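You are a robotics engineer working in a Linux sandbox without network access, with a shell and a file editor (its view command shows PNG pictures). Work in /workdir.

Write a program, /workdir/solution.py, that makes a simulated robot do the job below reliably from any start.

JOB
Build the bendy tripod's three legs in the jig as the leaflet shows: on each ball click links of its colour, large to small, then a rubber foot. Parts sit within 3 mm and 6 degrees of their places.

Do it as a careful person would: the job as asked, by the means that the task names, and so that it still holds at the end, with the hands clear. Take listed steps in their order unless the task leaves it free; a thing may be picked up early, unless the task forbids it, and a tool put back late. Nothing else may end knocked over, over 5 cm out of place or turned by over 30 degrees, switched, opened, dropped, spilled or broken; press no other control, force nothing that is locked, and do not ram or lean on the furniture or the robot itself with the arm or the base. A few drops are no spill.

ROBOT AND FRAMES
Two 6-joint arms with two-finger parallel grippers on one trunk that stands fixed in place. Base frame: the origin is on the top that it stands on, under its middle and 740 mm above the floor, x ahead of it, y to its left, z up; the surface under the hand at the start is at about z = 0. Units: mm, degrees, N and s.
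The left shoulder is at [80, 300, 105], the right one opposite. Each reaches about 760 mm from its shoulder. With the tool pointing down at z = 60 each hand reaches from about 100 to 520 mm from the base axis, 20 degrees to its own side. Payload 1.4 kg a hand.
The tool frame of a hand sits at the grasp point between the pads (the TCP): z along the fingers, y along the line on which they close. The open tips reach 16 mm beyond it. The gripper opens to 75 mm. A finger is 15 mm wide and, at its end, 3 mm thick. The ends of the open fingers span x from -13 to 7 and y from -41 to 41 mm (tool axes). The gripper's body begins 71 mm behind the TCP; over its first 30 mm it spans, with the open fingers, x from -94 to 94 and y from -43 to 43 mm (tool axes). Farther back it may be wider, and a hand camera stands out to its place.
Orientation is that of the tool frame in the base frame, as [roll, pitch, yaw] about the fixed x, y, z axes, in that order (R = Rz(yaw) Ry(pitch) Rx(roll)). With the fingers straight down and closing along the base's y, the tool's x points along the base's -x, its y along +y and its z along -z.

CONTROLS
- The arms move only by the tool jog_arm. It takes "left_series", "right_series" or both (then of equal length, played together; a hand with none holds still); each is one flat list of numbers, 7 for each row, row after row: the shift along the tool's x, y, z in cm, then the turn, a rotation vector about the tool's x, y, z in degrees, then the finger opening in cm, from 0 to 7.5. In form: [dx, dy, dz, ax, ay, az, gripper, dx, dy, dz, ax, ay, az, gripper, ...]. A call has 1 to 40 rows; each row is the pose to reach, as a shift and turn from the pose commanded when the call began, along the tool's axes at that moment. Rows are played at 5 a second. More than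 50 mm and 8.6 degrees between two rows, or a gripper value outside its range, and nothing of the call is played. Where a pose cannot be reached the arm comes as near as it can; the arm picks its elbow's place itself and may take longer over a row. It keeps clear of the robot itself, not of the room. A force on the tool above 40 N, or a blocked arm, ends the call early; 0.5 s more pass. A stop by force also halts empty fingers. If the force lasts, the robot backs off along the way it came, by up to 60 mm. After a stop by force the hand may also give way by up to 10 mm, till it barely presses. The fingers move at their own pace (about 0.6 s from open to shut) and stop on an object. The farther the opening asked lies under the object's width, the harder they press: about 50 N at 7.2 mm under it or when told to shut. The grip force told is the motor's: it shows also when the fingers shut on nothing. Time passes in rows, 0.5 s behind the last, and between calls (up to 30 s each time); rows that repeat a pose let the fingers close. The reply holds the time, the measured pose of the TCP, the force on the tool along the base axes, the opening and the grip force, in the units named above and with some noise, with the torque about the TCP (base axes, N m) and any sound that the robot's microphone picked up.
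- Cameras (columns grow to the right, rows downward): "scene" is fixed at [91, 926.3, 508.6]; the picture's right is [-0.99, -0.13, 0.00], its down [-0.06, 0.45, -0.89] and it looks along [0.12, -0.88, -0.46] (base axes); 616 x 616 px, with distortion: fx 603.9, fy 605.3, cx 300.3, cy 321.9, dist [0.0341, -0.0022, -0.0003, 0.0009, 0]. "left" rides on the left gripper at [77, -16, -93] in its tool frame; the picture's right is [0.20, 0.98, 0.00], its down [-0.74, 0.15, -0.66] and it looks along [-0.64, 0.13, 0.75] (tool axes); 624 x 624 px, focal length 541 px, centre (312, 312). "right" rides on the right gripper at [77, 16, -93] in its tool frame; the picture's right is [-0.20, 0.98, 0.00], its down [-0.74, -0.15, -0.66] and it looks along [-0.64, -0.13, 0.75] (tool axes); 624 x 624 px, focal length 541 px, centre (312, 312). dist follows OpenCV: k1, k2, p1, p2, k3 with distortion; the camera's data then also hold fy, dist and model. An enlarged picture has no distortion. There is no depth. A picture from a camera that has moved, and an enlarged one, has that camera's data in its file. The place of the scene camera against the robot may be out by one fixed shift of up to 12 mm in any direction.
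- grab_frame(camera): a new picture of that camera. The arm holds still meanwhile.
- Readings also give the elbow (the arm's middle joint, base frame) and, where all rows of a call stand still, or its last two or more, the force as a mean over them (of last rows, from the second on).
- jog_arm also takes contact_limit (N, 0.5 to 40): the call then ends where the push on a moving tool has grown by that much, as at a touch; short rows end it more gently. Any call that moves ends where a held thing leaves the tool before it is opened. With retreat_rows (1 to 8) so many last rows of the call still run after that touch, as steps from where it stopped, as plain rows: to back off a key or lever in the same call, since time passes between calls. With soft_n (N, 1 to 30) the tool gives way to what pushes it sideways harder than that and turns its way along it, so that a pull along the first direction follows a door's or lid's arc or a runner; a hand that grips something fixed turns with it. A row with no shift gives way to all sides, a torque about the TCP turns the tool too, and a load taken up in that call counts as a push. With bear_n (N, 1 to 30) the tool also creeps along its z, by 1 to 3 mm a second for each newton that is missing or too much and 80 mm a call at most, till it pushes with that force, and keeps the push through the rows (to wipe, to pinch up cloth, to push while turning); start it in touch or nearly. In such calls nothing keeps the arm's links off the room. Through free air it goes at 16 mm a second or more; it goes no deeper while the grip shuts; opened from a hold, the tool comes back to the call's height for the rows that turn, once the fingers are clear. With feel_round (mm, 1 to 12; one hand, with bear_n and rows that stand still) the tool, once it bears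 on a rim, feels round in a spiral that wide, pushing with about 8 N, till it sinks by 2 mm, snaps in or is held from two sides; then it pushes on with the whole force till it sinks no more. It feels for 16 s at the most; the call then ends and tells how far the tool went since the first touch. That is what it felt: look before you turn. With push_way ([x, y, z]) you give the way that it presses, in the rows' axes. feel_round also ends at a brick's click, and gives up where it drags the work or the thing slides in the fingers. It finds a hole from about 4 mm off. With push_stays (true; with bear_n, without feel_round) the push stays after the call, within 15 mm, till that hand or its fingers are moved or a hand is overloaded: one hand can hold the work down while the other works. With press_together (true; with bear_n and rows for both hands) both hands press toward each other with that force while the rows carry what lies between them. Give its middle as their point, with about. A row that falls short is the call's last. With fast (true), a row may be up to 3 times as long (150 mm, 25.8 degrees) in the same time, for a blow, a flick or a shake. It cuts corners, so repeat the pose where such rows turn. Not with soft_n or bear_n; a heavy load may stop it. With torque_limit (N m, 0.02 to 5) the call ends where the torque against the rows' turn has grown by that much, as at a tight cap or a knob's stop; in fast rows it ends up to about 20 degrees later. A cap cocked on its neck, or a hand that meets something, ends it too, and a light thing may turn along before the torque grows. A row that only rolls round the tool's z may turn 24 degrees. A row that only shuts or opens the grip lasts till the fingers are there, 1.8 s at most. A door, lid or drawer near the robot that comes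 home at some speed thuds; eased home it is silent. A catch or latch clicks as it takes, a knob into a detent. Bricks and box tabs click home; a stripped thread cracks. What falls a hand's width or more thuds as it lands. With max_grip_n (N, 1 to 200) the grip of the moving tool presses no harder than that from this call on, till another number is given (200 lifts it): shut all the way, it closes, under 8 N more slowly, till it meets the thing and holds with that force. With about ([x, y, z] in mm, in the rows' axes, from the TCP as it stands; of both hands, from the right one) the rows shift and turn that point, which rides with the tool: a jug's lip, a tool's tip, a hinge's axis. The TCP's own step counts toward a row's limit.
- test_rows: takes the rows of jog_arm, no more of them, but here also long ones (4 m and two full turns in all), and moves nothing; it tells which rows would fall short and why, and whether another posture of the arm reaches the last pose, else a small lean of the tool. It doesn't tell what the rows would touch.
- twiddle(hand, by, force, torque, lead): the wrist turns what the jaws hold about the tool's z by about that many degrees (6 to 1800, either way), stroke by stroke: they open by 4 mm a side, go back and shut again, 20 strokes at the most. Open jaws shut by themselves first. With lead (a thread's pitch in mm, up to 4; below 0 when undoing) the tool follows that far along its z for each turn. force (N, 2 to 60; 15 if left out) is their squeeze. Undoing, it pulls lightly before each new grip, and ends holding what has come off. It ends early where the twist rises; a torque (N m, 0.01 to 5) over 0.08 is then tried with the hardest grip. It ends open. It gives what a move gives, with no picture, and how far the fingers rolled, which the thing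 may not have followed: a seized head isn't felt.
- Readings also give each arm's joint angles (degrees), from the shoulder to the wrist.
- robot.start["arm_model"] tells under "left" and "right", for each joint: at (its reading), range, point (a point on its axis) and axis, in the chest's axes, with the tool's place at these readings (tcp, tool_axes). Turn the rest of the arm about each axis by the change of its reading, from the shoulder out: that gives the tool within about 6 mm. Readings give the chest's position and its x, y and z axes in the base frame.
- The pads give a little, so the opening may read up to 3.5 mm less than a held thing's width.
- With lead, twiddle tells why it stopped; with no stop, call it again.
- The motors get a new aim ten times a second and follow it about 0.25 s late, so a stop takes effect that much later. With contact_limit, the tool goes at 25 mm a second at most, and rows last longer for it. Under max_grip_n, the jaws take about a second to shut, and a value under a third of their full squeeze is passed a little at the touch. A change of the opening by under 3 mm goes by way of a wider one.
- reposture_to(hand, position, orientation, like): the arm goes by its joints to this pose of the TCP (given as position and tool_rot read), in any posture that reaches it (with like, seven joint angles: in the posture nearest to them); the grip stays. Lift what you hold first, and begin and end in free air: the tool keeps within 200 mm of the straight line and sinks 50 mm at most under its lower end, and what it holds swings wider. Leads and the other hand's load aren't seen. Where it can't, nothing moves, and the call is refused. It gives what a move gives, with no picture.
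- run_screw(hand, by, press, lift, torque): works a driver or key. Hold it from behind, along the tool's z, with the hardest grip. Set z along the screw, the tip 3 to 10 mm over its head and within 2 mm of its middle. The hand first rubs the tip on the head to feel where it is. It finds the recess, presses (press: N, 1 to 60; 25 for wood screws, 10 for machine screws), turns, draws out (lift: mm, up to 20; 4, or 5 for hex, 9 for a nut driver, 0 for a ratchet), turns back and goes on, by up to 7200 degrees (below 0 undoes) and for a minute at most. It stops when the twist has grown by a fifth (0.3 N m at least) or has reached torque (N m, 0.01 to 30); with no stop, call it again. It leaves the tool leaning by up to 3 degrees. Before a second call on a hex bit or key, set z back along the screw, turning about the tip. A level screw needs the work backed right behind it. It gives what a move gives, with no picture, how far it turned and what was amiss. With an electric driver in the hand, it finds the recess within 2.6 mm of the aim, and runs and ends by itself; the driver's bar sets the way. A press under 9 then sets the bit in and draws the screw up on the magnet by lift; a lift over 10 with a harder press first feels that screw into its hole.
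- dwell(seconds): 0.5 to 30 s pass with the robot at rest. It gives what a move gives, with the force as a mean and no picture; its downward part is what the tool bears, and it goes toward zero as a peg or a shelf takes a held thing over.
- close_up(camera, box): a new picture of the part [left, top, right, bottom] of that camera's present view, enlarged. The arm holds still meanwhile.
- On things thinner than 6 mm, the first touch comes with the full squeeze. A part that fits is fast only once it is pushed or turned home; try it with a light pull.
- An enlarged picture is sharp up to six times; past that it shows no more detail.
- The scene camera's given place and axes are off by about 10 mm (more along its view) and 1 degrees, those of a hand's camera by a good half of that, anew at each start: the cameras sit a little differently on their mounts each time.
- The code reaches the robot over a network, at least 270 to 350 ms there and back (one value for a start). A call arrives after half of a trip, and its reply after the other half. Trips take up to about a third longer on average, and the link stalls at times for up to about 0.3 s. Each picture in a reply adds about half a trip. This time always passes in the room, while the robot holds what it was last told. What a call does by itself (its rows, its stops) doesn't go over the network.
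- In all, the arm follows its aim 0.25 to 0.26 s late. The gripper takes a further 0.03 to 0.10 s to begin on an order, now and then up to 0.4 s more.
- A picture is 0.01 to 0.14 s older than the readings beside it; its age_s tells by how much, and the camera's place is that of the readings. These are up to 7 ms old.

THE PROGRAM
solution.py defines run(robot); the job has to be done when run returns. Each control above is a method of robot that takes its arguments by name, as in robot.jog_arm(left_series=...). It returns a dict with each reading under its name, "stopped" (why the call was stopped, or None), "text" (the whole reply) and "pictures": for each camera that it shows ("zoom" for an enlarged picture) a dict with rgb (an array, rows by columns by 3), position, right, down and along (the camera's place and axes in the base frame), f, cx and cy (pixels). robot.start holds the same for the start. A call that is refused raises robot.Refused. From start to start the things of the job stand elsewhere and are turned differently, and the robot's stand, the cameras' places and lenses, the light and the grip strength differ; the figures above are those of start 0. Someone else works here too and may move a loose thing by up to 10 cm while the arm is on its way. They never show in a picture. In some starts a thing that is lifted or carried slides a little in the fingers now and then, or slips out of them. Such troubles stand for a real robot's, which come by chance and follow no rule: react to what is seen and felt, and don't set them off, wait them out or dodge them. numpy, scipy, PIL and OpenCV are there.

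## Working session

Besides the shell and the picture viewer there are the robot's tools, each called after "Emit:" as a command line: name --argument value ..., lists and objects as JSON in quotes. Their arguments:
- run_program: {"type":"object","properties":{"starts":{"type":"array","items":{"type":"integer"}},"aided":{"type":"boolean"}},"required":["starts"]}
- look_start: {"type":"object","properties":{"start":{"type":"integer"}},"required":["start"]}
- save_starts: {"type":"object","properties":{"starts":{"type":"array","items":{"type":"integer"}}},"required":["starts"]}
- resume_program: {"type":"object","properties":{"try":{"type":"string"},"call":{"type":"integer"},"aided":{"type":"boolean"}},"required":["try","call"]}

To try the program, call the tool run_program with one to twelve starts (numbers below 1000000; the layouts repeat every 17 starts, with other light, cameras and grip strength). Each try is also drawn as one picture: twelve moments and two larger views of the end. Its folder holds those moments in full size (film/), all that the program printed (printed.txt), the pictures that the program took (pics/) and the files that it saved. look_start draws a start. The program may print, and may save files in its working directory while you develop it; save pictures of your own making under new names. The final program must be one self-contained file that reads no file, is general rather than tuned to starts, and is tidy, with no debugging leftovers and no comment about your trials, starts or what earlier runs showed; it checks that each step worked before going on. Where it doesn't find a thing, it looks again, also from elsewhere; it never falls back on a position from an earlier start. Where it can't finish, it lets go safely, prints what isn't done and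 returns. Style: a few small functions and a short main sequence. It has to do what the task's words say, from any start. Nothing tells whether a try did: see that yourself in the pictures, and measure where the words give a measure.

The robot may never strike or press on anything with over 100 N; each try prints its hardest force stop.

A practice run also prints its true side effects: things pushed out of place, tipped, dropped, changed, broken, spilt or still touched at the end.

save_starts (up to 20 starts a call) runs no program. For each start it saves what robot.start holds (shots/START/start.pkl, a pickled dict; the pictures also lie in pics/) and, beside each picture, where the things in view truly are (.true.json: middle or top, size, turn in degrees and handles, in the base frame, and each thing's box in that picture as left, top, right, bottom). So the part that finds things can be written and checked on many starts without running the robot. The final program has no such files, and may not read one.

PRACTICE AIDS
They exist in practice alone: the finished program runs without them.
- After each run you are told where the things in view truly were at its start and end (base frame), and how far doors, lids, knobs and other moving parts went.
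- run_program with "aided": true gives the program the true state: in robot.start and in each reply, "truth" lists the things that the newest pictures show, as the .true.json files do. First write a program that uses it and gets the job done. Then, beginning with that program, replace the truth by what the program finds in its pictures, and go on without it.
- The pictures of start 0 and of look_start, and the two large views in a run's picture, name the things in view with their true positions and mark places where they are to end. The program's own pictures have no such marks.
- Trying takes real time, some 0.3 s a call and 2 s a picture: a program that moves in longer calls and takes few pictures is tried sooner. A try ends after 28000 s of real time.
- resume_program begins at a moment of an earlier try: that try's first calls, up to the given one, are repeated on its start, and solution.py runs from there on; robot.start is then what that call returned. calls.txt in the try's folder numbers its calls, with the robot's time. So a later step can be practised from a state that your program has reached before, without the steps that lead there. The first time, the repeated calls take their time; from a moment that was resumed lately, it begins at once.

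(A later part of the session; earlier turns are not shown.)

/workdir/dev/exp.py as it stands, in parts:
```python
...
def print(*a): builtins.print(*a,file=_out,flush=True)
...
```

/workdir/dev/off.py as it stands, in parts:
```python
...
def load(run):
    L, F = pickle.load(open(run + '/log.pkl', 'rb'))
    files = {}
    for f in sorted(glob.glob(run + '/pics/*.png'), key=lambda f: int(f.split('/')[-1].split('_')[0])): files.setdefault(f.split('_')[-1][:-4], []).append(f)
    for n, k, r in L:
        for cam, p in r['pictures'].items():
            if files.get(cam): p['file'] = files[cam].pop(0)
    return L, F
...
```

```bash
cd /workdir && sed -n '/^436 PICK/,/^460 SEARCH/p' runs/023_start48/dbg.txt | cut -c1-220; sed -n '/^513 PICK/,/^516 PICK/p' runs/023_start48/dbg.txt | cut -c1-220; python3 - <<'EOF'
import sys; sys.path.insert(0,'dev'); from off import *
L,F=load('runs/023_start48')
for i in [*range(436,462),516]:
    n,k,r=L[i]; s='left'
    if n=='jog_arm': print(i,r['clock'],list(k)[0][0],len(list(k.values())[0])//7,np.array(list(k.values())[0]).reshape(-1,7)[-1]*[10,10,10,1,1,1,10],r[s+'_position'],r[s+'_gripper_width'],r[s+'_gripper_force'],r['stopped'])
    else: print(i,n,[(t['centre'],t.get('tilt'),t['yaw']) for t in r.get('truth',[]) if t['name']=='small orange link'],r.get('left_gripper_width'))
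EOF
python3 dev/ov.py runs/023_start48 3 480 348 439 441 445 447 516
```

```text
436 PICK small orange link [296.2 525.6   0. ]  left 27 clock 849.7
439   SETBACK in pick a part has been moved 
439 PICK small orange link [296.2 525.6   0. ]  left 27 clock 858.7
441   measure True [296.2 542.   -1.1] 0.96/1.00 [ 4.2 10. ]
445   SETBACK in measure_part the small orange link has gone from its place 0.99/0.26
447   SETBACK in pick the small orange link has gone from its place 
447 PICK small orange link [295.5 542.    0. ]  left 27 clock 872.6
449   measure True [295.5 542.8   0.1] 0.97/1.00 [ 3.5 10.8]
451   measure True [294.8 543.8  -0.8] 0.96/1.00 [ 2.8 11.8]
457   held [ 2.8  0.5 20.1] tilt 27.0 side 0.6 0.92/1.00 w 23.7 world [272.9 524.6  66.1] [-0.5  0.4] ([271.0, 513.0, 89.0], 0)
457 CLICK orange
458    !! None ['heard: thud']
459   SETBACK in click_on the small orange link slipped out 
459 SEARCH ('small', 'orange')
460    !! stopped in row 1 (left hand): the held thing left the tool; the commanded pose is now the measured one []
460   SETBACK in search the left arm was stopped: stopped in row 1 (left hand): the held thing left the tool; the commanded pose is now the measured one 
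460 SEARCH ('small', 'orange')
513 PICK small orange link [386.  303.7  16. ] [-0.9  0.2 -0.2] left 45 clock 1002.7
516   SETBACK in pick a part has been moved 
516 PICK rubber foot [356. 428.   0.]  left 22 clock 1009.0
436 grab_frame [([292.0, 532.0, 22.0], 0, 0.0)] None
437 856.4 l 10 [ 95.7  62.9  -3.3 -18.5  -2.5 -52.9  42. ] [252.3, 308.2, 168.4] 41.8 0.1 None
438 858.7 l 7 [ 15.2 167.8 105.2 -13.7   0.5 -37.8  42. ] [267.9, 483.8, 77.2] 41.8 0.0 None
439 grab_frame [([292.0, 532.0, 22.0], 0, 0.0)] None
440 864.2 l 9 [-17.  -27.1  -0.2 -24.1  -1.6 -44.4  42. ] [298.7, 472.4, 78.6] 41.8 0.1 None
441 grab_frame [([292.0, 532.0, 22.0], 0, 0.0)] None
442 867.6 l 1 [-15.   -0.2   5.8  -0.2  -0.1  -0.7  42. ] [298.3, 486.9, 80.8] 41.8 0.0 None
443 869.1 l 3 [ 1.5 -6.6 47.9  0.1  0.8 -0.  42. ] [298.4, 510.4, 39.3] 41.8 0.0 None
444 870.2 l 1 [ 2.4  0.1  0.5  0.   0.4  0.2 42. ] [299.1, 509.3, 38.6] 41.8 0.1 None
445 grab_frame [([292.0, 532.0, 22.0], 0, 0.0)] None
446 872.6 l 3 [ -2.7   7.4 -50.5  -0.1  -0.5   0.3  42. ] [297.2, 487.3, 80.2] 41.8 0.0 None
447 grab_frame [([292.0, 532.0, 22.0], 0, 0.0)] None
448 879.4 l 9 [-4.7 24.4 13.1 23.2  1.  43.1 42. ] [272.2, 497.2, 75.9] 41.8 0.1 None
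449 grab_frame [([292.0, 532.0, 22.0], 0, 0.0)] None
450 884.1 l 3 [-4.2 -3.8 47.7  0.4  0.2  0.4 42. ] [288.0, 511.3, 35.7] 41.8 0.1 None
451 grab_frame [([292.0, 532.0, 22.0], 0, 0.0)] None
452 886.1 l 2 [-0.6 -1.4 23.4 -0.1  0.3 -0.  42. ] [294.8, 517.3, 14.6] 41.8 0.0 None
453 887.2 l 1 [ 0.5  1.   0.7 -0.1  0.1 -0.2 42. ] [293.5, 518.0, 14.1] 41.8 0.2 None
454 888.7 l 2 [0. 0. 0. 0. 0. 0. 0.] [293.3, 517.8, 12.6] 23.7 59.0 None
455 889.8 l 1 [ -5.    0.8 -12.   -0.1  -0.2  -0.    0. ] [293.1, 516.3, 21.0] 23.7 59.4 None
456 891.6 l 4 [  7.6   5.9 -63.9  -0.1  -0.6  -0.3   0. ] [271.8, 498.5, 78.8] 23.7 58.7 None
457 grab_frame [([271.0, 513.0, 89.0], 0, 0.0)] None
458 895.3 l 7 [  99.9 -119.  -142.    13.9   -1.    39.4    0. ] [251.0, 310.0, 167.5] 0.0 42.5 None
459 dwell [([365.0, 310.0, 11.0], 105, 63.0)] 0.0
460 898.9 l 6 [ 52.   90.5 -67.6 -11.2   1.8 -33.6   0. ] [251.4, 310.4, 168.2] 0.0 44.8 stopped in row 1 (left hand): the held thing left the tool; the commanded pose is now the measured one
461 901.8 l 6 [ 52.4  89.8 -66.9 -11.1   1.8 -33.4   0. ] [178.4, 393.5, 220.1] 0.0 45.1 None
516 grab_frame [([366.0, 322.0, 11.0], 105, -49.0)] None
```

View /workdir/pics/a.png

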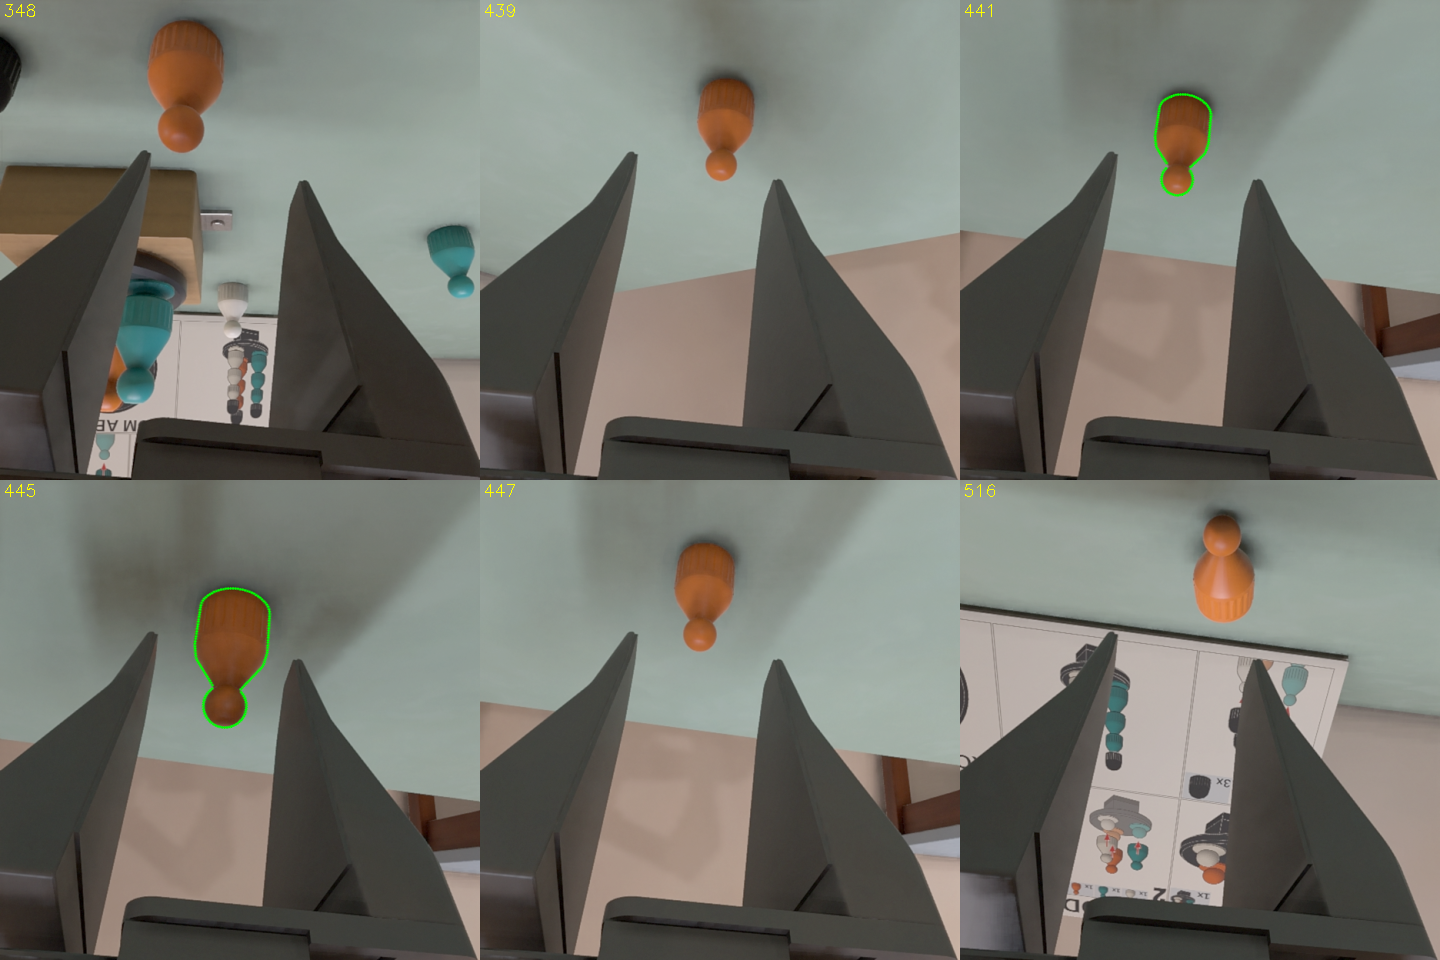

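```bash
cd /workdir; wc -l src/*.py; cat src/a_head.py
```

```text
  320 src/a_head.py
  302 src/b_vision.py
  259 src/c_bench.py
  185 src/d_plan.py
  290 src/e_steps.py
 1356 total
"""Builds the bendy tripod's three legs: on each ball its three links, large to small, then a rubber foot.

The hand cameras survey the table and calibrate the arms on what they see. Each part is then
picked, measured in the fingers, lined up with its ball in one picture and pressed till it snaps.
Lengths are in mm, angles in degrees, places in the base frame.
"""
import copy
import functools
import itertools
from collections import Counter, namedtuple

import cv2
import numpy as np
from scipy.optimize import least_squares
from scipy.sparse.csgraph import dijkstra
from scipy.spatial.transform import Rotation

cv2.setNumThreads(1)

UP = np.array([0., 0., 1.])
KINDS = ('large', 'medium', 'small', 'foot')
STUD_TURN = {'orange': 0, 'teal': 120, 'white': 240}
STUD_RADIUS = 31.0
SEAT = {'stud': 0.0, 'large': 67.9, 'medium': 110.3, 'small': 148.4, 'foot': 182.7}

# Every piece is round: (radius, height) of its body's corners, and of the ball on top.
BODY = {'stud': [(16.0, 57.6), (16.5, 59.7)],
        'large': [(15.6, 0), (16.2, 1.5), (16.2, 16.3), (15.2, 20.5), (5.7, 36.6)],
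        'medium': [(13.7, 0), (14.3, 1.2), (14.3, 16.0), (13.5, 19.4), (5.1, 33.4)],
        'small': [(11.4, 0), (12.2, 1.0), (12.3, 16.0), (11.5, 20.0), (3.9, 31.3)],
        'foot': [(11.8, 0), (12.4, 1.8), (12.5, 13.4), (11.4, 21.8), (8.7, 26.5), (4.5, 29.2), (0.1, 29.8)]}
BALL = {'stud': (11.35, 70.8), 'large': (9.7, 45.3), 'medium': (8.2, 41.2), 'small': (6.85, 37.2)}
WIDTH = {'large': 32.0, 'medium': 28.0, 'small': 24.0, 'foot': 24.0}
WAIST = 11.0

Piece = namedtuple('Piece', 'kind colour base axis')


class Setback(Exception):
    """A step did not work; the message says why."""


# ---------------------------------------------------------------- geometry

def unit(v):
    return v / np.linalg.norm(v, axis=-1, keepdims=True)


def heading(azimuth):
    a = np.radians(azimuth)
    return np.stack([np.cos(a), np.sin(a), 0 * a], -1)


def azimuth_of(v):
    return np.degrees(np.arctan2(v[..., 1], v[..., 0]))


def wrapped(angle):
    return (angle + 180) % 360 - 180


def turned(rotvec):
    return Rotation.from_rotvec(rotvec, degrees=True).as_matrix()


def rotvec_of(matrix):
    return Rotation.from_matrix(matrix).as_rotvec(degrees=True)


def leaning(azimuth, tilt):
    """Tool axes for fingers that point down and lean by tilt toward the azimuth."""
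    angles = np.stack(np.broadcast_arrays(azimuth, 180 - np.asarray(tilt)), -1)
    return Rotation.from_euler('ZY', angles, degrees=True).as_matrix()


def carried(piece, shift, axes):
    return piece._replace(base=shift + axes @ piece.base, axis=axes @ piece.axis)


def middle(piece):
    return piece.base + piece.axis * (66 if piece.kind == 'stud' else 16)


def waist(piece):
    return piece.base + WAIST * piece.axis


def upright(piece):
    return piece.axis[2] > .8


def on_its_side(piece):
    return abs(piece.axis[2]) < .8


def lowest(piece):
    """Height of the piece's lowest point."""
    rise, level = piece.axis[2], np.hypot(*piece.axis[:2])
    radius, height = BALL.get(piece.kind, (0, 0))
    return piece.base[2] + min(height * rise - radius, *(h * rise - r * level for r, h in BODY[piece.kind]))


def resting(piece, spot, axis):
    """The piece on the table with its waist over a spot."""
    piece = piece._replace(base=spot * (1, 1, 0) - WAIST * axis, axis=axis)
    return piece._replace(base=piece.base - lowest(piece) * UP)


def lying(piece, spot, azimuth):
    """The piece on its side, with its top toward the azimuth."""
    return resting(piece, spot, unit(heading(azimuth) - (.25 if piece.kind in BALL else 0) * UP))


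def settled(piece):
    """A piece that was seen on the table, in the exact posture in which it can rest there."""
    if on_its_side(piece):
        return lying(piece, waist(piece), azimuth_of(piece.axis))
    return resting(piece, waist(piece), np.sign(piece.axis[2]) * UP)


def name(piece):
    return 'rubber foot' if piece.kind == 'foot' else f'{piece.kind} {piece.colour} link'


# ---------------------------------------------------------------- the arms

UPPER_ARM, FOREARM, WRIST, TOOL = 264.05, 252.2, 74.0, np.array([44., 0., 165.])
LOWEST, HIGHEST = np.array([-130, -80, 42, -85, -82, -114]), np.array([130, 110, 168, 85, 82, 114])
# Outline of a finger: tool z, x of its back edge, thickness. Its front edge lies at x = 6.
FINGER = np.array([(16, -7, 3), (8, -13, 4), (0, -20, 5.5), (-8, -27, 7), (-14, -33, 9.5), (-20, -38, 12),
                   (-27, -44, 14), (-34, -49, 16), (-42, -55, 18.5), (-52, -74, 21), (-62, -94, 24)])
# An arm's errors: joint zeros, sag, the camera's shift and turn on its mount, the TCP's shift at the start.
ERROR_USUAL = np.repeat([0, .4, 0], [6, 4, 9])
ERROR_SIZE = np.repeat([.9, 3., .25, 6., .5, 2.5], [3, 3, 4, 3, 3, 3])


def forward(foot, q):
    """TCP, tool axes and the places of shoulder, elbow and both wrist joints, for rows of joint angles."""
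    out = heading(q[..., 0])
    pitch = q[..., 1:4].sum(-1) - 180
    joints = [foot + 20 * out + 105 * UP]
    for length, lean in ((UPPER_ARM, q[..., 1]), (FOREARM, q[..., 1] + q[..., 2] - 13.75), (WRIST, pitch + 180)):
        lean = np.radians(lean)[..., None]
        joints.append(joints[-1] + length * (np.sin(lean) * out + np.cos(lean) * UP))
    swing = Rotation.from_euler('ZYX', np.stack([q[..., 0], pitch, q[..., 4]], -1), degrees=True).as_matrix()
    axes = swing @ leaning(-q[..., 5], 0)
    return joints[-1] + axes @ TOOL, axes, joints


def inverse(foot, tcp, axes):
    """Joint angles for rows of tool poses; NaN where a pose is too far away."""
    wrist = tcp - axes @ TOOL - foot
    swing = azimuth_of(wrist)
    out, side = heading(swing), heading(swing + 90)
    x, z = axes[..., 0], axes[..., 2]
    pitch = np.arctan2(-(z * out).sum(-1), -z[..., 2])
    r = (wrist * out).sum(-1) - 20 + WRIST * np.sin(pitch)
    h = wrist[..., 2] - 105 + WRIST * np.cos(pitch)
    span = np.hypot(r, h)
    with np.errstate(invalid='ignore'):
        upper = np.arctan2(r, h) - np.arccos((UPPER_ARM ** 2 + span ** 2 - FOREARM ** 2) / (2 * UPPER_ARM * span))
    fore = np.degrees(np.arctan2(r - UPPER_ARM * np.sin(upper), h - UPPER_ARM * np.cos(upper))) % 360 + 13.75
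    level = unit(np.cross(side, z))
    roll = np.arctan2((np.cross(level, x) * z).sum(-1), (level * x).sum(-1))
    upper, pitch, bend, roll = np.degrees([upper, pitch, np.arcsin((z * side).sum(-1)), roll])
    return np.stack([swing, upper, fore - upper, 180 + pitch - fore, bend, roll], -1)


def joint_error(q, errors):
    """How far the joints truly stand from their readings: wrong zeros, and sag under the arm's weight."""
    upper, fore, hand, bend = np.sin(np.radians([q[..., 1], q[..., 1] + q[..., 2] - 13.75,
                                                 q[..., 1:4].sum(-1), q[..., 4]]))
    sag = np.stack([0 * upper, (upper + fore) * errors[6], fore * errors[7], hand * errors[8],
                    bend * errors[9], 0 * upper], -1)
    return errors[:6] + sag


def given_camera(picture):
    axes = np.transpose([picture['right'], picture['down'], picture['along']])
    return np.array(picture['position']), Rotation.from_matrix(axes).as_matrix()


class Arm:
    """One arm with its gripper and camera. Poses and joint angles are true ones, unless called read."""

    def __init__(self, robot, side):
        self.robot, self.side = robot, side
        self.sign = 1 if side == 'left' else -1
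        self.foot = np.array([60., 300. * self.sign, 0.])
        self.parked = self.mirrored((35, -28, 102, 80, 0, 0))
        self.opening, self.held, self.sounds, self.stops = 75., None, [], 0
        self.fingertips, self.table_tone = [], None
        self.note(robot.start)
        self.start_q = self.read_q
        self.set_errors(ERROR_USUAL)
        (tcp, axes), (place, turn) = self.read_pose, given_camera(robot.start['pictures'][side])
        self.given_mount = axes.T @ (place - tcp), axes.T @ turn

    def mirrored(self, q):
        """This arm's joint angles for a posture of the left arm."""
        return np.array(q, float) * (self.sign, 1, 1, 1, self.sign, self.sign)

    def heard(self, sound):
        return any(sound in line for line in self.sounds)

    def note(self, reply):
        self.read_pose = (np.array(reply[self.side + '_position']),
                          Rotation.from_euler('xyz', reply[self.side + '_tool_rot'], degrees=True).as_matrix())
        self.width = reply[self.side + '_gripper_width']
        self.sounds += [line for line in reply['text'].splitlines() if line.startswith('heard')]

    @property
    def read_q(self):
        return inverse(self.foot, *self.read_pose)

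    @property
    def q(self):
        return self.read_q + joint_error(self.read_q, self.errors)

    @property
    def pose(self):
        return forward(self.base, self.q)[:2]

    def set_errors(self, errors):
        self.errors, self.base = errors, self.base_for(errors)

    def base_for(self, errors):
        """Where the arm's foot must be taken to stand: the readings are nearly right at the start pose."""
        read, true = forward(self.foot, np.array([self.start_q, self.start_q + errors[:6]]))[0]
        return self.foot + read - true + errors[16:19]

    def reading_at(self, q):
        return q - joint_error(q - self.errors[:6], self.errors)

    def leeway(self, q):
        """How far the joints stay from their ends."""
        read = self.reading_at(q)
        return np.nan_to_num(np.minimum(read - LOWEST, HIGHEST - read).min(-1), nan=-1)

    def joints_for(self, tcp, axes):
        q = inverse(self.base, tcp, axes)
        if np.isnan(q).any():
            raise Setback(f'a pose is too far for the {self.side} arm')
        return q

    def mount(self, errors):
        return self.given_mount[0] + errors[10:13], turned(errors[13:16]) @ self.given_mount[1]

    def camera(self, read_q, errors):
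        tcp, axes, _ = forward(self.base_for(errors), read_q + joint_error(read_q, errors))
        place, turn = self.mount(errors)
        return tcp + axes @ place, axes @ turn

    def look(self):
        picture = self.robot.grab_frame(camera=self.side)['pictures'][self.side]
        place, turn = given_camera(picture)
        axes = turn @ self.given_mount[1].T
        self.read_pose = place - axes @ self.given_mount[0], axes
        return View(self, picture)

    def play(self, rows):
        """Plays rows of shift and turn along the tool's axes."""
        series = [float(v) for row in rows for v in (*row[:3] / 10, *row[3:], self.opening / 10)]
        try:
            reply = self.robot.jog_arm(**{self.side + '_series': series})
        except self.robot.Refused as refusal:
            raise Setback(f'a move was refused: {refusal}')
        self.note(reply)
        if self.held and (reply['stopped'] or self.width < WIDTH[self.held.kind] - 3):
            self.note(self.robot.dwell(seconds=1))
            if self.width < 5:
                lost, self.held = self.held, None
                raise Setback(f'the {name(lost)} slipped out')
        if reply['stopped']:
            self.stops += 1
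            raise Setback(f"the {self.side} arm was stopped: {reply['stopped']}")

    def follow(self, path, pace=1.):
        """Moves along a dense path of joint angles that begins where the arm is."""
        tcps, axes, _ = forward(self.foot, self.reading_at(path))
        steps = np.maximum(np.linalg.norm(np.diff(tcps, axis=0), axis=1) / 36,
                           np.linalg.norm(rotvec_of(axes[1:] @ axes[:-1].transpose(0, 2, 1)), axis=1) / 6.2)
        done = np.cumsum(steps) / pace
        count = int(done[-1]) + 1
        marks = np.searchsorted(done, np.linspace(0, done[-1], count + 1)[1:]) + 1
        for part in np.array_split(marks, (count + 24) // 25):
            tcp, now = self.read_pose
            self.play(np.c_[(tcps[part] - tcp) @ now, rotvec_of(now.T @ axes[part])])

    def swing_to(self, q):
        self.follow(np.linspace(self.q, q, 300))

    def slide_to(self, tcp, axes, within=None, pace=.5):
        """Moves the tool in a straight line; with a tolerance, corrects till it has truly got there."""
        lead = np.zeros(3)
        for gain in (1, .8, .7, .6, .6, .6):
            here, now = self.pose
            share = np.linspace(0, gain, 100)[:, None]
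            line = here + share * (tcp - here)
            self.follow(self.joints_for(line, turned(share * rotvec_of(axes @ now.T)) @ now), pace)
            here, now = self.pose
            lead += line[-1] - here
            if np.linalg.norm(lead) > 14:
                self.nudge(-lead)
                raise Setback(f'the {self.side} arm was held up')
            miss = max(np.linalg.norm((tcp - here) * (1, 1, .7)), np.linalg.norm(rotvec_of(axes @ now.T)))
            if within is None or miss < within:
                return
        if miss > within + 3:
            raise Setback(f'the {self.side} arm fell short')

    def nudge(self, shift):
        count = int(np.linalg.norm(shift) / 15) + 1
        self.play(np.linspace(np.zeros(6), np.r_[shift @ self.pose[1], 0, 0, 0], count + 1)[1:])

    def set_fingers(self, opening):
        self.opening = opening
        self.play(np.zeros((2, 6)))
```

```bash
cd /workdir; cat src/b_vision.py
```

```text
# ---------------------------------------------------------------- seeing

RING = heading(np.arange(0., 360., 5.))[:, :2]
Fit = namedtuple('Fit', 'pieces support shown')


def ramp(x, none, full):
    return np.clip((x - none) / (full - none), 0, 1).astype(np.float32)


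def cover(mask, corners, margin=2):
    polygon = cv2.convexHull(np.clip(corners, -3000, 3000).round().astype(np.int32))
    cv2.fillConvexPoly(mask, polygon, 1)
    cv2.polylines(mask, [polygon], True, 1, 2 * margin)


class Photo:
    """A hand camera's pixels. Their layers are large, so only those of the latest photos are kept."""

    def __init__(self, arm, rgb):
        self.arm, self.rgb = arm, rgb

    @functools.lru_cache(maxsize=2)
    def layers(self):
        """The smoothed picture, its fine detail, and how much each pixel has of each colour, judged by the table's."""
        image = cv2.GaussianBlur(self.rgb.astype(np.float32), (0, 0), .8)
        log = np.log(image + 6)
        red, green, blue = cv2.split(log)
        tone = np.dstack([red - green, blue - green, green])
        if self.arm.table_tone is None:
            greenish = tone[(abs(tone[..., 0] + .12) < .18) & (green > 4.2)]
            self.arm.table_tone = np.median(greenish[abs(greenish[:, 0] - np.percentile(greenish[:, 0], 30)) < .03], 0)
        tone = tone - self.arm.table_tone
        some = tone[::4, ::4]
        near = (abs(some) < (.06, .1, 1)).all(2)
        red, blue, light = cv2.split(tone - np.median(some[near], 0) if near.mean() > .05 else tone)
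        table = ramp(abs(red), .08, .05) * ramp(abs(blue), .13, .08) * ramp(light, -1.2, -.9)
        orange, teal = ramp(red, .5, .75), ramp(red, -.15, -.4)
        bright = np.maximum(ramp(light, -.5, -.3), ramp(blue, .12, .08) * ramp(light, -1.2, -.9))
        return {'image': image, 'detail': log - cv2.GaussianBlur(log, (0, 0), 3),
                'table': table, 'orange': orange, 'teal': teal, 'grey': 1 - table - orange - teal,
                'white': ramp(red, .05, .1) * ramp(red, .4, .28) * ramp(blue, -.25, -.12) * bright,
                'black': ramp(light, -1.1, -1.5) * ramp(abs(red - .1), .45, .3),
                'disc': ramp(light, -.2, -.4) * ramp(abs(red - .15), .3, .2) * (1 - table)}


class View:
    """A photo, with the place from which it was taken and a mask of what it cannot show."""

    def __init__(self, arm, picture):
        self.arm, self.read_q, self.width, self.photo = arm, arm.read_q, arm.width, Photo(arm, picture['rgb'])
        self.focal, self.centre = picture['f'], np.array([picture['cx'], picture['cy']]) - .5
        self.aim()

    def layer(self, which):
        return self.photo.layers()[which]

    def probe(self, which, pixels):
        """A layer's values at a row or a table of pixels."""
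        values = cv2.remap(self.layer(which), pixels.astype(np.float32).reshape(len(pixels), -1, 2), None,
                           cv2.INTER_LINEAR, borderMode=cv2.BORDER_REPLICATE)
        return values if pixels.ndim == 3 else values[:, 0]

    def aim(self):
        """Places the camera by the arm's present calibration, and masks what the hand hides."""
        self.place, self.axes = self.arm.camera(self.read_q, self.arm.errors)
        self.blind = np.zeros(self.photo.rgb.shape[:2], np.uint8)
        hand = self.from_tool()
        for sign, section in itertools.product((-1, 1), (FINGER[:4], FINGER[3:9], FINGER[8:])):
            cover(self.blind, hand.project(np.array([(x, sign * (self.width / 2 + y), z) for z, back, thick in section
                                                     for x in (back, 6) for y in (0, thick)])), 3)
        cover(self.blind, hand.project(np.array(list(itertools.product((-94, 7), (-70, 70), (-62, -80))))), 3)
        return self

    def from_tool(self):
        """The same picture in the tool's frame, for what is between the fingers."""
        view = copy.copy(self)
        view.place, view.axes = self.arm.mount(self.arm.errors)
        view.blind = np.zeros_like(self.blind)
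        return view

    def hide(self, pieces):
        """The same picture with these pieces masked."""
        view = copy.copy(self)
        view.blind = self.blind.copy()
        for piece in pieces:
            if (middle(piece) - self.place) @ self.axes[:, 2] > 40:
                for polygon in outline(self, piece)[2]:
                    cover(view.blind, polygon, 3)
        return view

    def project(self, points):
        seen = (points - self.place) @ self.axes
        return self.centre + self.focal * seen[..., :2] / np.maximum(seen[..., 2:], 1)

    def scale(self, point):
        return self.focal / max((point - self.place) @ self.axes[:, 2], 1)

    def at_height(self, pixel, z):
        ray = self.axes @ np.r_[(pixel - self.centre) / self.focal, 1]
        return self.place + ray * (z - self.place[2]) / min(ray[2], -1e-3)

    def shows(self, pixels, blind=None):
        blind = self.blind if blind is None else blind
        column, row = np.clip(pixels, 0, len(blind) - 1).astype(int).T
        return ((pixels > 4) & (pixels < len(blind) - 5)).all(-1) & (blind[row, column] == 0)


def across(axis):
    """Two unit vectors at right angles to the axis and to each other."""
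    return np.linalg.svd(axis[None])[2][1:]


def silhouette(view, points):
    """Evenly spread points on the edge of a convex body's picture, their outward normals and the corners."""
    pixels = view.project(points)
    order = cv2.convexHull(pixels.astype(np.float32), returnPoints=False)[:, 0]
    order = np.r_[order, order[0]]
    sides = np.diff(pixels[order], axis=0)
    along = np.r_[0, np.cumsum(np.hypot(*sides.T) + 1e-9)]
    marks = np.linspace(1e-10, along[-1], int(np.clip(along[-1] / 3, 12, 120)), endpoint=False)
    normals = unit(sides[np.searchsorted(along, marks) - 1, ::-1] * (1, -1) + 1e-9)
    return np.transpose([np.interp(marks, along, c) for c in points[order].T]), normals, pixels[order]


def outline(view, piece):
    ring = RING @ across(piece.axis)
    shapes = [silhouette(view, np.vstack([piece.base + h * piece.axis + r * ring for r, h in BODY[piece.kind]]))]
    if piece.kind not in BALL:
        return shapes[0][0], shapes[0][1], [shapes[0][2]]
    radius, height = BALL[piece.kind]
    sight = piece.base + height * piece.axis - view.place
    nearer = min(radius ** 2 / (sight @ sight), .9)
    shapes.append(silhouette(view, view.place + (1 - nearer) * sight
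                             + radius * np.sqrt(1 - nearer) * RING @ across(unit(sight))))
    outer = [(view.project(mine[0]) @ other[1].T - (view.project(other[0]) * other[1]).sum(1)).max(1) > 2
             for mine, other in (shapes, shapes[::-1])]
    points, normals = (np.vstack([shape[i][keep] for shape, keep in zip(shapes, outer)]) for i in (0, 1))
    return points, normals, [shape[2] for shape in shapes]


def in_front(view, piece, others):
    distance = np.linalg.norm(middle(piece) - view.place)
    return [other for other in others if np.linalg.norm(middle(other) - view.place) < distance]


def visible_outlines(view, pieces):
    """For each piece the points and normals of its outline that nothing hides, and which share of it they are."""
    blind, result = view.blind.copy(), [None] * len(pieces)
    for i in np.argsort([np.linalg.norm(middle(piece) - view.place) for piece in pieces]):
        points, normals, polygons = outline(view, pieces[i])
        seen = view.shows(view.project(points), blind)
        result[i] = points[seen], normals[seen], seen.sum() / max(len(seen), 1)
        for polygon in polygons:
            cover(blind, polygon)
    return result


def edge_likeness(view, colour, pixels, normals):
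    step = np.linalg.norm(view.probe('detail', pixels + normals) - view.probe('detail', pixels - normals), axis=-1)
    inner, outer = (view.probe(colour, pixels + side * normals) for side in (-2.5, 2.5))
    return step / (step + .08) * np.maximum(.4 + inner - .7 * outer, .15)


def edge_offsets(view, colour, pixels, normals, reach):
    """How far along each normal the likeliest edge lies, and how good an edge it is."""
    offsets = np.arange(-reach - 1.5, reach + 1.6, .5)
    line = pixels[:, None] + offsets[:, None] * normals[:, None]
    values = view.probe('image', line)
    slope = np.linalg.norm(values[:, 4:] - values[:, :-4], axis=2)
    before, here, after = slope[:, :-2], slope[:, 1:-1], slope[:, 2:]
    likeness = edge_likeness(view, colour, line[:, 3:-3], normals[:, None]) * (here >= np.maximum(before, after))
    best = np.arange(len(pixels)), (likeness * (1 - .5 * (offsets[3:-3] / reach) ** 2)).argmax(1)
    peak = .25 * (before - after)[best] / np.minimum((before + after - 2 * here)[best], -1e-6)
    return offsets[3:-3][best[1]] + np.clip(peak, -.25, .25), likeness[best]


def best_shift(view, pieces, pivot, search):
    """The shift across the line of sight, of at most search, that puts most of the outlines on edges."""
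    scale = view.scale(pivot)
    steps = np.linspace(-1, 1, 2 * int(min(search * scale / 2, 20)) + 3) * search * scale
    shifts = np.array(list(itertools.product(steps, steps)))
    score = -1e-6 * np.hypot(*shifts.T)
    for piece, (points, normals, _) in zip(pieces, visible_outlines(view, pieces)):
        if len(points):
            score += edge_likeness(view, piece.colour, view.project(points[::2])[:, None] + shifts,
                                   normals[::2, None]).sum(0)
    return view.axes[:, :2] @ shifts[score.argmax()] / scale


def fit(view, pieces, spread, search=0., play=2.):
    """Moves the pieces, as one body, till their outlines lie on the picture's edges.

    spread is the likely error of their pose (three shifts, three turns), search how far off it may be
    at worst, play how far an outline may still be from its edge after the search.
    """
    pivot = np.mean([middle(piece) for piece in pieces], 0)
    stiffness = 1 / np.square(spread)
    x = np.r_[best_shift(view, pieces, pivot, search) if search else np.zeros(3), 0, 0, 0]
    fine = max(1.5, .7 * view.scale(pivot))
    for reach in np.geomspace(np.clip(play * view.scale(pivot), 1.5 * fine, 20), fine + .5, 5).round():
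        turn = turned(x[3:])
        moved = [carried(piece, pivot + x[:3] - turn @ pivot, turn) for piece in pieces]
        outlines = visible_outlines(view, moved)
        edges = [edge_offsets(view, piece.colour, view.project(points), normals, reach) if len(points) else ([], [])
                 for piece, (points, normals, _) in zip(moved, outlines)]
        points, normals = (np.vstack([o[i] for o in outlines]) for i in (0, 1))
        offsets, likeness = (np.concatenate([e[i] for e in edges]) for i in (0, 1))
        seen = (points - view.place) @ view.axes
        pull = np.c_[normals, -(normals * seen[:, :2]).sum(1) / seen[:, 2]] @ view.axes.T * view.focal / seen[:, 2:]
        slopes = np.c_[pull, np.radians(np.cross(points - pivot - x[:3], pull))]
        step = np.zeros(6)
        for _ in range(4):
            weight = ramp(likeness, .03, .3) / (1 + ((offsets - slopes @ step) / (reach / 4)) ** 2)
            step = np.linalg.solve(slopes.T * weight @ slopes + np.diag(stiffness),
                                   slopes.T @ (weight * offsets) - stiffness * x)
        x = x + step
    turn = turned(x[3:])
    return Fit([carried(piece, pivot + x[:3] - turn @ pivot, turn) for piece in pieces],
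               [(ramp(np.array(good), .05, .2) * ramp(np.abs(off), fine, fine / 2)).sum() / max(len(off), 1) for off, good in edges],
               [o[2] for o in outlines])


def filled(view, piece):
    """How well the picture shows the piece's colour just inside its outline."""
    points, normals, _ = visible_outlines(view, [piece])[0]
    inside = view.project(points) - 2.5 * view.scale(middle(piece)) * normals
    return view.probe(piece.colour, inside).mean()


def blobs(view):
    """The round patches of a part's size: colour, pixel, and whether the table or the head's disc surrounds them."""
    found = []
    for colour in (*STUD_TURN, 'black'):
        mask = cv2.morphologyEx((view.layer(colour) > .5).astype(np.uint8), cv2.MORPH_CLOSE, np.ones((3, 3)))
        _, labels, sizes, _ = cv2.connectedComponentsWithStats(1 - mask, connectivity=4)
        mask[sizes[labels, cv2.CC_STAT_AREA] < 250] = 1
        depth = cv2.distanceTransform(mask & (1 - view.blind), cv2.DIST_L2, 5)
        rows, columns = np.nonzero((depth > 5) & (depth == cv2.dilate(depth, np.ones((15, 15)))))
        taken = []
        for radius, *pixel in sorted(zip(depth[rows, columns], columns, rows), reverse=True):
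            if any(np.hypot(*(other - pixel)) < 1.5 * size for other, size in taken):
                continue
            pixel = np.array(pixel)
            taken.append((pixel, radius))
            place = view.at_height(pixel, 13)
            around = pixel + (1.25 * radius + 4) * RING
            around = around[view.shows(around)]
            if 7 < radius / view.scale(place) < 22 and np.linalg.norm(place - view.place) < 800 and len(around) > 30:
                found += [(colour, pixel, ground) for ground in ('table', 'disc')
                          if view.probe(ground, around).mean() > .35]
    return found


def postures(view, pixel, piece, fallen):
    """The piece standing where a pixel shows it and, if it may have fallen, upside down and on its side."""
    yield piece._replace(base=view.at_height(pixel, middle(piece)[2] - 3) * (1, 1, 0))
    if fallen:
        inverted = resting(piece, piece.base, -UP)
        yield resting(piece, view.at_height(pixel, waist(inverted)[2] - 2), -UP)
        for azimuth in range(0, 360, 30):
            yield lying(piece, view.at_height(pixel, WIDTH[piece.kind] / 2), azimuth)


def freedom(piece, shift, lift):
    """The likely errors in the pose of a piece that rests on the table."""
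    return (shift, shift, lift, *((1, 1, 12) if on_its_side(piece) else (.3, .3, .3)))


def find_pieces(view, fallen=()):
    """The parts and the studs in a picture, with scores; fallen names the kinds and colours that need not stand."""
    found = []
    for colour, pixel, ground in blobs(view):
        kinds = {'table': KINDS[:3], 'disc': ('stud',)} if colour != 'black' else {'table': ('foot',), 'disc': ()}
        guesses = []
        for kind in kinds[ground]:
            for guess in postures(view, pixel, Piece(kind, colour, np.zeros(3), UP), (kind, colour) in fallen):
                (piece,), (support,), (shown,) = fit(view, [guess], freedom(guess, 30, 6), search=7, play=3)
                if shown > .55 and filled(view, piece) > .6:
                    lift = piece.base[2] - guess.base[2]
                    guesses.append((support - .3 * (1 - shown) - (lift / 35) ** 2 - .03 * (not upright(piece)), piece))
        found += [max(guesses, key=lambda guess: guess[0])] if guesses else []
    return [(score, piece) for score, piece in found if score > .55]


def find_fingertips(views):
    """Pairs of a fingertip's place on the tool and its direction from the camera, from pictures with one opening."""
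    hand = views[0].from_tool()
    steady = np.percentile([cv2.GaussianBlur(view.photo.rgb.mean(2, np.float32), (0, 0), .8) for view in views], 75, axis=0)
    pairs = []
    for sign in (-1, 1) if hand.width > 20 else (0,):
        tip = np.array([5.5, sign * (hand.width / 2 + 1.2), 15.3])
        left, top = np.maximum(hand.project(tip).astype(int) - 70, 0)
        window = steady[top:top + 150, left:left + 140]
        dark = (window < np.percentile(window, [5, 70]).mean()).astype(np.uint8)
        _, labels, sizes, _ = cv2.connectedComponentsWithStats(dark)
        rows, columns = np.nonzero(labels == 1 + sizes[1:, cv2.CC_STAT_AREA].argmax())
        pixel = np.array([left + columns[rows < rows.min() + 3].mean(), top + rows.min() - .5])
        pairs.append((tip, (pixel - hand.centre) / hand.focal))
    return pairs
```

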